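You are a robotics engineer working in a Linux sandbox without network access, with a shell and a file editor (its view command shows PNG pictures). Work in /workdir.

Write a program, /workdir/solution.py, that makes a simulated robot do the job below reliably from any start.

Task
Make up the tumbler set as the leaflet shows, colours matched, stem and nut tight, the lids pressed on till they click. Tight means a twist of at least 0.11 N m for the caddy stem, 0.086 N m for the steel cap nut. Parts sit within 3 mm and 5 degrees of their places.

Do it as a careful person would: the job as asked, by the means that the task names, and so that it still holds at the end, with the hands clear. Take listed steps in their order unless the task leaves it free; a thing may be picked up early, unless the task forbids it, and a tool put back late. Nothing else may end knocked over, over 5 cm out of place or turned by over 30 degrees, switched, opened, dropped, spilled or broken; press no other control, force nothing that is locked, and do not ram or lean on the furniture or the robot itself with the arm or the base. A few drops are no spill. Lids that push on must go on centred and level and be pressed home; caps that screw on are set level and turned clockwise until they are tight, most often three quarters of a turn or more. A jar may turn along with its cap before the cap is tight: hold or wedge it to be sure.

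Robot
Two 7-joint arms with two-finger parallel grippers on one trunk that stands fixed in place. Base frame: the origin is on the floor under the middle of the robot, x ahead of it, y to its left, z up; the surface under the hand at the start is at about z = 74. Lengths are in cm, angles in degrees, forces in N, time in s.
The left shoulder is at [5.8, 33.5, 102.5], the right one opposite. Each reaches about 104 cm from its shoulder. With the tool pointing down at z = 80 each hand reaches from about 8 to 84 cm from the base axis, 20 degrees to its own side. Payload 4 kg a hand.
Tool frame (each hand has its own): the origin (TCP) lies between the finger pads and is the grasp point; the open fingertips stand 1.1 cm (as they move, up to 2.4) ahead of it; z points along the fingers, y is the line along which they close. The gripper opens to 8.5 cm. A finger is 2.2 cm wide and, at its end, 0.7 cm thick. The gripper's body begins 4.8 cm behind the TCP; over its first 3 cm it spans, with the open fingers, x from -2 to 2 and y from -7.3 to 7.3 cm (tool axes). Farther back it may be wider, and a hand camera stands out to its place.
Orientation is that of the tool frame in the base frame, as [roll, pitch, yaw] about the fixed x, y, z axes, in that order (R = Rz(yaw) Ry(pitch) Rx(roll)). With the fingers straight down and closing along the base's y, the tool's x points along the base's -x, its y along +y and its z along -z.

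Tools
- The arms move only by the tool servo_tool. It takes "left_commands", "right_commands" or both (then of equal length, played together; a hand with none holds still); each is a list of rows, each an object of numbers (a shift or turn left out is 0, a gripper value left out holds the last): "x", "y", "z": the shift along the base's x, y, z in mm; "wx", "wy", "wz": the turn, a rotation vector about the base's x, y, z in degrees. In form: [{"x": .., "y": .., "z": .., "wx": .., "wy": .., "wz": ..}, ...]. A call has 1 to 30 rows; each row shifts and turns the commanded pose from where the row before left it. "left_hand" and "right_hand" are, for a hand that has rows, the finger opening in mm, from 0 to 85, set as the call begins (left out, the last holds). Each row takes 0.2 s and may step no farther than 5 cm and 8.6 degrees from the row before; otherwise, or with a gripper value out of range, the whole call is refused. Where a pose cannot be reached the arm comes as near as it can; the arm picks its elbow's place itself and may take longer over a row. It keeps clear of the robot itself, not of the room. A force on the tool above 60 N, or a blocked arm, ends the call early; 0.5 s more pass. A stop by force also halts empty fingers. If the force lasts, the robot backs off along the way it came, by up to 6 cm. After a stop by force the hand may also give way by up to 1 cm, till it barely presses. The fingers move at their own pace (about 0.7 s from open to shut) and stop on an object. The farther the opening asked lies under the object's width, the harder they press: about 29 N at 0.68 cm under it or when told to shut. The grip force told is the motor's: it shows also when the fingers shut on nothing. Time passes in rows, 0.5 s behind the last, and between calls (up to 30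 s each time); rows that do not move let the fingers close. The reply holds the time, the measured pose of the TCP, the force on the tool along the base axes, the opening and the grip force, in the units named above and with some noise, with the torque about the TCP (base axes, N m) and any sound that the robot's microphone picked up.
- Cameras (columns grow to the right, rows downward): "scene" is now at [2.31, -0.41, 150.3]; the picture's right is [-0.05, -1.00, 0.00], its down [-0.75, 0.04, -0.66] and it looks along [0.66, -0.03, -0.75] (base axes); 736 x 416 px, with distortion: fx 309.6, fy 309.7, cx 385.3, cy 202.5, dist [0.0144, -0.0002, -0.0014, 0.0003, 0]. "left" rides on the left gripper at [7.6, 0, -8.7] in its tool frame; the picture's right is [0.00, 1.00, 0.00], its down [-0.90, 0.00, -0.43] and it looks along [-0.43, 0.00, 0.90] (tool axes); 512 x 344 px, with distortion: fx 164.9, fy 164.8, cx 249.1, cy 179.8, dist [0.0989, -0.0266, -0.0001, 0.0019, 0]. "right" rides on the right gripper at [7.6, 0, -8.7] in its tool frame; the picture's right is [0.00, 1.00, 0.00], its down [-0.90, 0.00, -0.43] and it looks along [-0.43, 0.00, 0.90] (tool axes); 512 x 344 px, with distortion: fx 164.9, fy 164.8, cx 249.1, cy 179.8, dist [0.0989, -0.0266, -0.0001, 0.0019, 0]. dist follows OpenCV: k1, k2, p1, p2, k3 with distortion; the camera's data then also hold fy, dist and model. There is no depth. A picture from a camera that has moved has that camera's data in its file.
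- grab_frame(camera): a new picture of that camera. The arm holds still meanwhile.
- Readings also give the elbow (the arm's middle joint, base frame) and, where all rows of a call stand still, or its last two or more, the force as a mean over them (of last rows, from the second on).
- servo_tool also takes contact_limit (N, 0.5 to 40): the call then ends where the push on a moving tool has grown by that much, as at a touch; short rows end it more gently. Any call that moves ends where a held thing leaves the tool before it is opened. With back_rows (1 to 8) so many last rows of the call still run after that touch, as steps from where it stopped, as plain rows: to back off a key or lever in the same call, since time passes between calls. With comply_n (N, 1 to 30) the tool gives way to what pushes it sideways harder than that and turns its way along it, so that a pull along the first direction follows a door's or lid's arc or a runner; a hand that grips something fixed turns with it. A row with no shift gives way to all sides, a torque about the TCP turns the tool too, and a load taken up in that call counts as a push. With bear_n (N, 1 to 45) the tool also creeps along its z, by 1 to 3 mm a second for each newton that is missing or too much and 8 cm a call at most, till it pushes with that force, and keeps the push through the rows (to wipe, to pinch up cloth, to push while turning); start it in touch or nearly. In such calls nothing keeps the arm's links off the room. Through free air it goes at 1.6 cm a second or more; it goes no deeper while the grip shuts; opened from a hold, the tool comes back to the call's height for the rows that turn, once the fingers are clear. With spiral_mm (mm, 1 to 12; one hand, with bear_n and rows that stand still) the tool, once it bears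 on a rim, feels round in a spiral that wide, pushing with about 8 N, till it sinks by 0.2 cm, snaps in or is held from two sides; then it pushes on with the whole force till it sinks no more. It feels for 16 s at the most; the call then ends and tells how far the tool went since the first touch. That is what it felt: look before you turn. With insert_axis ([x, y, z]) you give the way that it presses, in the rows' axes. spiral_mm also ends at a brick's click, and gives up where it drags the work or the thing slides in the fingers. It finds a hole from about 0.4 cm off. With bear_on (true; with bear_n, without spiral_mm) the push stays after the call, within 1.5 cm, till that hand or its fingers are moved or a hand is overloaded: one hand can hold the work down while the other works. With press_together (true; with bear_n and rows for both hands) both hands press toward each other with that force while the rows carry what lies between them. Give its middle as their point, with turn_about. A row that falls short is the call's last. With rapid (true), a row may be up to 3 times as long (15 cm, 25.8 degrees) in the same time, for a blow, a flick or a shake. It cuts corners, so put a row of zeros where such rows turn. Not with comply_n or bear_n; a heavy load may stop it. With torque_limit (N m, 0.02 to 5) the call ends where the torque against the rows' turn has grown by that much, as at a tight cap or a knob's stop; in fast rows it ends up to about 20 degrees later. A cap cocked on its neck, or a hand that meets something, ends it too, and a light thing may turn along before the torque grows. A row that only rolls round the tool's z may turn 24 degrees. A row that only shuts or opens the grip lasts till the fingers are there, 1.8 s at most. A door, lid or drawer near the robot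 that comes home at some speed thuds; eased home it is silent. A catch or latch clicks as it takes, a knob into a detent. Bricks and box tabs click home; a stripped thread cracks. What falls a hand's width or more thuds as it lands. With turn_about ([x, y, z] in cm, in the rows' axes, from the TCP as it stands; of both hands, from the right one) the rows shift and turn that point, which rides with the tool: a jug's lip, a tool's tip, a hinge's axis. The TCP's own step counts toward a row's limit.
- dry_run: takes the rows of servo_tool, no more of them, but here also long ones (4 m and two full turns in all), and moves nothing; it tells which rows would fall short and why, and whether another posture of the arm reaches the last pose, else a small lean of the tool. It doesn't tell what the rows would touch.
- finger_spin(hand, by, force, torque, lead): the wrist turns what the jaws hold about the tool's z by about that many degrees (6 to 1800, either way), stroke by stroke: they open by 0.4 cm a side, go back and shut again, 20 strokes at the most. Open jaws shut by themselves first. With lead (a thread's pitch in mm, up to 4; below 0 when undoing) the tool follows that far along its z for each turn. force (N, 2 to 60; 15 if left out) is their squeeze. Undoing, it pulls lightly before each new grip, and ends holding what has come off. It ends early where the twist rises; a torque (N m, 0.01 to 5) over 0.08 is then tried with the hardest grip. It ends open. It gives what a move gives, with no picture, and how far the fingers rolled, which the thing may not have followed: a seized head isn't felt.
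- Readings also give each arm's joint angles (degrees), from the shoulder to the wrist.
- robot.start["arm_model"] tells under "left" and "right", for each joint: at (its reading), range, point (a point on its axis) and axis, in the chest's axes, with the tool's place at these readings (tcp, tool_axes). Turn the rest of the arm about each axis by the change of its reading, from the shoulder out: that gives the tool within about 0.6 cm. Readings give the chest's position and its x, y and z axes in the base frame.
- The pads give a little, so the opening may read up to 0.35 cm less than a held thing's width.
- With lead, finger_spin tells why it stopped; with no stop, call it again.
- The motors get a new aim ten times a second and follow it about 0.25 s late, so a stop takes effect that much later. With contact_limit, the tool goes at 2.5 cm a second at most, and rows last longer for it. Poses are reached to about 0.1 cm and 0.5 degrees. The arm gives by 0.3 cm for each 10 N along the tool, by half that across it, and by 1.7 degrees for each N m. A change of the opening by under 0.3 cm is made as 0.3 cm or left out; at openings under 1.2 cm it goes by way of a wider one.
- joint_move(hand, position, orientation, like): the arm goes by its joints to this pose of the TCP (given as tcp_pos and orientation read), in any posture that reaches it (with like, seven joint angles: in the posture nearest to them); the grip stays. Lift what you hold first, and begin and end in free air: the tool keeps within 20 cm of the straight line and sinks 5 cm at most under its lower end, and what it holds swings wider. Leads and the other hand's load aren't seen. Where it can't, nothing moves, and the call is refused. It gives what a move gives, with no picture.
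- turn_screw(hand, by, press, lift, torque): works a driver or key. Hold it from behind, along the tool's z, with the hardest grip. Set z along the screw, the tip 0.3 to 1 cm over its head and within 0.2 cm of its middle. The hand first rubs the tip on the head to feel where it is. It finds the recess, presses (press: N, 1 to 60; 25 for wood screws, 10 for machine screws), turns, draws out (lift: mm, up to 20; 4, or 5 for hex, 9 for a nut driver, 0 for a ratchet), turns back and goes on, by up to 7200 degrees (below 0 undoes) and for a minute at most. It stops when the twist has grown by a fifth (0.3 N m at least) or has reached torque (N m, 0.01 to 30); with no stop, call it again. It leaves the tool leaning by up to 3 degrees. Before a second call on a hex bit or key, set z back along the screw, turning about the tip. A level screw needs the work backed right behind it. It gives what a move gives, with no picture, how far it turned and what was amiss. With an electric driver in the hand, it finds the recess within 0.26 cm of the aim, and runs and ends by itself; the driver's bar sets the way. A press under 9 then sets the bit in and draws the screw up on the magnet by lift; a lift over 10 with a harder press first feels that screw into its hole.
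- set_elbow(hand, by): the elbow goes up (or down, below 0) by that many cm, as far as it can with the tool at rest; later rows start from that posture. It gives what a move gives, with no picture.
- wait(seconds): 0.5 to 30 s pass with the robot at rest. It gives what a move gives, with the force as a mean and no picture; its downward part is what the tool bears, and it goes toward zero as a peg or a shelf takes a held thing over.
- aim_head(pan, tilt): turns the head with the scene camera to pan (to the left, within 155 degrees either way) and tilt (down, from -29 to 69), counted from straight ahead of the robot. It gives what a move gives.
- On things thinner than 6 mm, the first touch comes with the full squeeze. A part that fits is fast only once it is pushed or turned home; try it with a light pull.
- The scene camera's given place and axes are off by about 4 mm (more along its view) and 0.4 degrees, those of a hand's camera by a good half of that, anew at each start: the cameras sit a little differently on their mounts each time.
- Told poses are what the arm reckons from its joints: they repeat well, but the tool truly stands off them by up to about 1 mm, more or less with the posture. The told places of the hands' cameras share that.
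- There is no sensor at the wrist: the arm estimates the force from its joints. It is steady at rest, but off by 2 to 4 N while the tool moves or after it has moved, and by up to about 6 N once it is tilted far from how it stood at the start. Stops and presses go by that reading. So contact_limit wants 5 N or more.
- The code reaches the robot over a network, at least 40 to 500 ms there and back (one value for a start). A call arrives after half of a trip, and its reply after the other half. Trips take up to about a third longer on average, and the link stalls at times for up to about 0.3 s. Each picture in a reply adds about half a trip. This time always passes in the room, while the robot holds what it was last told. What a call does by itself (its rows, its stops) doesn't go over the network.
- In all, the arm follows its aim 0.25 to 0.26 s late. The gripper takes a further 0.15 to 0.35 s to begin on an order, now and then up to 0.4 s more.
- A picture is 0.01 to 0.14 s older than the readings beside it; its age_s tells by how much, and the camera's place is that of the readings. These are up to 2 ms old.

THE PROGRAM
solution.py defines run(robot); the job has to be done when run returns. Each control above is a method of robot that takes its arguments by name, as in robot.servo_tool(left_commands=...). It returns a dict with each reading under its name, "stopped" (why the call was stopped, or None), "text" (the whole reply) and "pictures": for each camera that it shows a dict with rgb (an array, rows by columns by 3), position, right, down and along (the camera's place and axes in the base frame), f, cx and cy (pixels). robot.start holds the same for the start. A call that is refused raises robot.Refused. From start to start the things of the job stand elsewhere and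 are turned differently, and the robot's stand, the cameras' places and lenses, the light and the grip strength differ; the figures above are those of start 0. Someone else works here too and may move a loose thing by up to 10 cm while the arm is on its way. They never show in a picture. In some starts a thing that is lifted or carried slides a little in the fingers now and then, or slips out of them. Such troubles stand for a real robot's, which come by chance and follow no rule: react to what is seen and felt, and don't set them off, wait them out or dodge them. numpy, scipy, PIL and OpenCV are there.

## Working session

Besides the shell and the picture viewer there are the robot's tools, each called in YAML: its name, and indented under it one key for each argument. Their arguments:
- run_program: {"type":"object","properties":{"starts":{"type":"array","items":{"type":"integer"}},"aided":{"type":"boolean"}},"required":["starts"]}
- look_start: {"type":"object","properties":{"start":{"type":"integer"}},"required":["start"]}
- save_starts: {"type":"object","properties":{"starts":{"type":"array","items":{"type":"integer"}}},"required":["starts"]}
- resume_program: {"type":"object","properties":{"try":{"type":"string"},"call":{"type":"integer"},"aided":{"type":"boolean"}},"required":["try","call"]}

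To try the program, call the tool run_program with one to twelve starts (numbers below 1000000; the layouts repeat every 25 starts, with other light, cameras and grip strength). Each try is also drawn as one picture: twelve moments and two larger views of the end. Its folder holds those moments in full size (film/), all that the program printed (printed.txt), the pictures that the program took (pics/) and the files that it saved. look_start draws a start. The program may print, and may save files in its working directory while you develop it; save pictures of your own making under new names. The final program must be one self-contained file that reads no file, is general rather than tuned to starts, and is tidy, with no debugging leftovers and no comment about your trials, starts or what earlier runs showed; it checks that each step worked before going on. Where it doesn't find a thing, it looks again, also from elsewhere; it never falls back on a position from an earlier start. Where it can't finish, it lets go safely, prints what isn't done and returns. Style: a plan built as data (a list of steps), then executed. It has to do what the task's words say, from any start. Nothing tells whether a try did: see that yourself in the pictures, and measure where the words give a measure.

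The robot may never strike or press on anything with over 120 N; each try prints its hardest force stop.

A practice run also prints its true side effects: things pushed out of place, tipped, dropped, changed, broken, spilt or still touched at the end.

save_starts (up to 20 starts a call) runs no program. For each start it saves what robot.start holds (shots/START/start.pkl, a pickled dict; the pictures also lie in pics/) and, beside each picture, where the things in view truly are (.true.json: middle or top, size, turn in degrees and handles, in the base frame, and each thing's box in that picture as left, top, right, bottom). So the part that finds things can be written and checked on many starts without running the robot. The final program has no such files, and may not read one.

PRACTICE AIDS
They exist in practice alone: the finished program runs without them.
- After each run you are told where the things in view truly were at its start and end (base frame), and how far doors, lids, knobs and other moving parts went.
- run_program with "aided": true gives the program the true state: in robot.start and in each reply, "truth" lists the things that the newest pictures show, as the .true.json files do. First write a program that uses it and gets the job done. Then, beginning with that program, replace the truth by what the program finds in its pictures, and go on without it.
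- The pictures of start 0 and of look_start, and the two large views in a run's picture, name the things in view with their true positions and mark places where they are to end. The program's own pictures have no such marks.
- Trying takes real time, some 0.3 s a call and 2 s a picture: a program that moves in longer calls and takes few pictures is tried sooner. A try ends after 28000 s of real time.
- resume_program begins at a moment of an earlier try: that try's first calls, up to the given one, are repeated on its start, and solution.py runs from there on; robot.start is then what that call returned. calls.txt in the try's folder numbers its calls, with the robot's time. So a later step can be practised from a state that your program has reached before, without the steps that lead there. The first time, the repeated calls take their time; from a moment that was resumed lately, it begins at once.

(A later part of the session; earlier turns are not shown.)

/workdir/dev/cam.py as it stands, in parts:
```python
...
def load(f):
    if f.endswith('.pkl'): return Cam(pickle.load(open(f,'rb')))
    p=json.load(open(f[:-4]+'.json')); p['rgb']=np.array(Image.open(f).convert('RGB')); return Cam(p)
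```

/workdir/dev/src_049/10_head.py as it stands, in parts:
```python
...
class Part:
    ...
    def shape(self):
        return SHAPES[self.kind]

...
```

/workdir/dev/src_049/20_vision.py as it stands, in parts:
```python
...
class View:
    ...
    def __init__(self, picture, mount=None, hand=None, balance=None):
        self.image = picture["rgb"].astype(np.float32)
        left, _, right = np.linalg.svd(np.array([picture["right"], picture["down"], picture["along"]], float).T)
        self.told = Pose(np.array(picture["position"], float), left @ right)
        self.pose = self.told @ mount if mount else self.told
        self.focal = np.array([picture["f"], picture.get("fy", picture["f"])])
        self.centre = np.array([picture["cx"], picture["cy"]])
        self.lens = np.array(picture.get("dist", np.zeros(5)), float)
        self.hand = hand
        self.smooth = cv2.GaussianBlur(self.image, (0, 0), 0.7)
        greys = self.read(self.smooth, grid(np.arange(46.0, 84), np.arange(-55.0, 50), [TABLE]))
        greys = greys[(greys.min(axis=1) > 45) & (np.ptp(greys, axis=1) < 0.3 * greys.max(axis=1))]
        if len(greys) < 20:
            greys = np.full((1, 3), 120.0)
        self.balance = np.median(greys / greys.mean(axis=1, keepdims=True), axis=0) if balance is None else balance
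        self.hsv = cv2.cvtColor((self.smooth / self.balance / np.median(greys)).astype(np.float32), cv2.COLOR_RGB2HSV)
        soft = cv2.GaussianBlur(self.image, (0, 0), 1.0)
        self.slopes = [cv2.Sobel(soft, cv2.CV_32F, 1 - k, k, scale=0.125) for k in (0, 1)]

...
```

```bash
cd /workdir; export OMP_NUM_THREADS=1; ls runs/049_start34/pics | tail -12; ls runs/049_start34/pics | wc -l; cat runs/049_start34/printed.txt | head; grep -n "def stroke" -A48 solution.py; grep -n "def press_lid" -A50 solution.py; grep -n "^THREADS" -B2 -A3 solution.py
```

```text
966_right.json
966_right.png
970_right.json
970_right.png
976_right.json
976_right.png
980_right.json
980_right.png
990_right.json
990_right.png
998_right.json
998_right.png
438
set the cap nut on: the fingers met something on their way to the nut
put the near right tumbler in: the orange tumbler slipped out of the fingers
The tumbler set is made up.
2665:    def stroke(self, arm, part):
2666-        """Turn the held part clockwise, in short steps once the thread's free run is over, until something else gives.
2667-
2668-        Returns how far the hand turned and what gave: "caddy" if that turned along, "grip" if the jaws slipped
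2669-        (at which the hand sinks faster than the thread), else None.
2670-        """
2671-        caddy, fitting, (pitch, free_run) = self.bench.caddy, FITTINGS[part.kind], THREADS[part.kind]
2672-        yaw, turned, heights = caddy.pose.yaw, 0.0, [arm.pose.pos[2]]
2673-        while turned < STROKE - SHORT_STEP:
2674-            step = np.clip(free_run - part.turned, SHORT_STEP, min(LONG_STEP, STROKE - turned))
2675-            azimuth = arm.stance.azimuth
2676-            arm.spin(-step, bear_n=SCREW_PRESS, torque_limit=0.5)
2677-            step_made = max((azimuth - arm.stance.azimuth + 10) % 360 - 10, 5)
2678-            turned, part.turned = turned + step_made, part.turned + step_made
2679-            heights = (heights[-5:] if step == SHORT_STEP else heights[-1:]) + [arm.pose.pos[2] + pitch * turned / 360]
2680-            proud = max(fitting.proud - pitch * part.turned / 360, 0)
2681-            part.pose = Pose(caddy.pose.pos + UP * (fitting.seat + proud))
2682-            self.check_caddy(arm)
2683-            if wrap(yaw - caddy.pose.yaw) > 4:
2684-                return turned, "caddy"
2685-            if heights[0] - heights[-1] > (0.1 if step == SHORT_STEP else 0.2):
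2686-                return turned, "grip"
2687-        return turned, None
2688-
2689-    def screw_down(self, kind):
2690-        """Turn a part on its thread until it is tight.
2691-
2692-        The wrist's torque reading is too rough to tell. But it takes about twice the asked twist to make the
2693-        pressed-down caddy turn along, or to make the hardest grip slip; a slip counts once it comes again at once.
2694-        """
2695-        if not self.fitted(kind, None):
2696-            self.fit(kind)
2697-        part, fitting, slipped = self.fitted(kind, None), FITTINGS[kind], False
2698-        if part.pose.pos[0] > WORKING_X + 4:
2699-            self.draw_caddy_near(self.nearest_arm(part.pose.pos))
2700-        stances = [Stance.holding(fitting.hold(0), Pose(part.pose.pos), azimuth) for azimuth in range(0, 360, 30)]
2701-        arm = max(self.arms, key=lambda arm: min(arm.chain.ease(stances[0].raised(3)), 2)
2702-                  - flat(arm.pose.pos - part.pose.pos) / 100)
2703-        arm.jaws(fitting.diameter + SLACK)
2704-        if flat(arm.pose.pos - part.pose.pos) > 2:
2705-            self.go(arm, sorted(stances, key=lambda stance: abs(arm.chain.roll(stance))), LIFT)
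2706-        for _ in range(16):
2707-            self.regrip(arm, part)
2708-            turned, gave = self.stroke(arm, part)
2709-            arm.jaws(fitting.diameter + SLACK)
2710-            arm.rise(1.0)
2711-            if gave == "caddy" or gave and slipped and turned < 7 * SHORT_STEP:
2712-                break
2713-            slipped = gave == "grip"
2618:    def press_lid(self, well):
2619-        """Press on the middle of a lid with the fingertips until it clicks."""
2620-        lid = self.fitted("lid", well)
2621-        arm = self.nearest_arm(lid.pose.pos)
2622-        top = lid.pose.place(UP * lid.shape.height)
2623-        stances = pressing_stances(top, PRESSING_WIDTH, (0, 8, 16))
2624-        room = self.bench.room(lid, self.fitted("tumbler", well))
2625-        found = reaches(room, arm, stances, PRESSING_WIDTH, 2.0, top, arm.read("joint angles")[6])
2626-        arm.jaws(PRESSING_WIDTH)
2627-        found = sorted(found, key=lambda entry: 0.04 * entry[1].lean - entry[0])
2628-        stance = self.go(arm, [entry[1] for entry in found], 2.0)
2629-        self.check_caddy(arm)
2630-        stance = stance.shifted(lid.pose.place(UP * lid.shape.height) - top)
2631-        arm.settle(stance.raised(0.6), 0.15)
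2632-        arm.glide(stance.raised(-0.5), 0.15, contact_limit=5)
2633-        short = arm.pose.pos[2] - stance.pos[2]
2634-        for force in LID_PRESSES if abs(short) < 0.4 else ():
2635-            if lid.clicked:
2636-                break
2637-            lid.clicked = "snap" in arm.stay(4, bear_n=force, insert_axis=[0, 0, -1])["text"]
2638-        arm.rise(3.0)
2639-        if not lid.clicked:
2640-            raise Trouble(f"the {lid.name} does not click")
2641-
2642-    # -- screwing
2643-
2644-    def regrip(self, arm, part):
2645-        """Wind the open hand back, and take the part on the caddy's middle again, upright and pressing on it."""
2646-        def stance(rise):
2647-            foot = self.bench.caddy.pose.pos + UP * (fitting.seat + rise)
2648-            return Stance.holding(fitting.hold(0), Pose(foot), arm.stance.azimuth)
2649-
2650-        fitting = FITTINGS[part.kind]
2651-        arm.glide(stance(1.1 + fitting.proud))
2652-        arm.spin(150 + arm.chain.outward * arm.read("joint angles")[6])
2653-        self.check_caddy(arm)
2654-        arm.settle(stance(0.1))
2655-        arm.spin(-8)
2656-        arm.jaws(0)
2657-        if arm.width < fitting.diameter - 0.5:
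2658-            self.bench.caddy.parts.remove(part)
2659-            part.pose, part.last_seen = None, self.bench.caddy.pose.pos
2660-        if abs(arm.width - fitting.diameter) > 0.3:
2661-            arm.jaws(fitting.diameter + SLACK)
2662-            raise Trouble(f"the {part.name} is not on its thread")
2663-        arm.stay(3, bear_n=SCREW_PRESS)
2664-
2665-    def stroke(self, arm, part):
2666-        """Turn the held part clockwise, in short steps once the thread's free run is over, until something else gives.
2667-
2668-        Returns how far the hand turned and what gave: "caddy" if that turned along, "grip" if the jaws slipped
1844-}
1845-BITES = (1.3, 0.9, 0.45, 0.2, -0.1, -0.35, -0.6)
1846:THREADS = {"stem": (0.125, 1330), "nut": (0.1, 2030)}  # pitch, and the degrees for which the thread surely runs free
1847-SCREW_PRESS = 8.0
1848-STROKE, LONG_STEP, SHORT_STEP = 270.0, 90.0, 16.0
1849-CUP_PRESSES, LID_PRESSES = (12, 20), (20, 30, 38, 45)
```

```bash
cd /workdir; export OMP_NUM_THREADS=1; cat > /tmp/endm.py <<'E'
import cv2, numpy as np, glob, json, re, os
cad={25:(57.9,5.0),26:(58.1,-1.0),27:(58.0,-4.8),28:(57.9,-.7),29:(58.1,-.1),30:(58.1,-1.2),31:(58,-2.1),32:(58,-11.7),33:(57.9,-6.9),34:(58,-1.5),35:(58,-1.1),36:(58,-.1)}
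tiles=[]
for s,(x,y) in cad.items():
    fs=sorted(glob.glob(f'runs/049_start{s}/pics/*.json'), key=lambda f:int(os.path.basename(f).split('_')[0]))
    for f in reversed(fs):
        if 'scene' in f or 'true' in f: continue
        j=json.load(open(f)); c=np.array([x,y,87.0])-np.array(j['position'])
        z=c@np.array(j['along'])
        if z<8 or np.linalg.norm(c)>32: continue
        u=j['cx']+j['f']*(c@np.array(j['right']))/z; v=j['cy']+j['f']*(c@np.array(j['down']))/z
        if 90<u<420 and 50<v<280: break
    im=cv2.imread(f.replace('.json','.png')); im=cv2.copyMakeBorder(im,100,100,100,100,cv2.BORDER_CONSTANT)
    u,v=int(u)+100,int(v)+100
    t=cv2.resize(im[v-80:v+100,u-100:u+100],None,fx=2,fy=2,interpolation=cv2.INTER_CUBIC)
    cv2.putText(t,f'{s} {os.path.basename(f)[:-5]} / {os.path.basename(fs[-1])[:4]}',(5,18),0,0.55,(0,255,255),2); tiles.append(t)
cv2.imwrite('/tmp/end_hand.png',np.vstack([np.hstack(tiles[i:i+4]) for i in (0,4,8)]))
tiles=[]
for s,(x,y) in cad.items():
    f=sorted(glob.glob(f'runs/049_start{s}/film/11_*'))[0]; im=cv2.imread(f)
    j=json.load(open(sorted(glob.glob(f'runs/049_start{s}/pics/*scene.json'), key=lambda f:int(os.path.basename(f).split('_')[0]))[-1]))
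    c=np.array([x,y,84.0])-np.array(j['position']); z=c@np.array(j['along']); k=im.shape[1]/736
    u=int(k*(j['cx']+j['f']*(c@np.array(j['right']))/z)); v=int(k*(j['cy']+j['f']*(c@np.array(j['down']))/z)); h=int(50*k)
    t=cv2.resize(im[v-h:v+h,u-h:u+h],(360,360),interpolation=cv2.INTER_CUBIC); cv2.putText(t,str(s),(5,18),0,0.6,(0,255,255),2); tiles.append(t)
cv2.imwrite('/tmp/end_scene.png',np.vstack([np.hstack(tiles[i:i+4]) for i in (0,4,8)]))
E
python /tmp/endm.py
```

```text
(no output)
```

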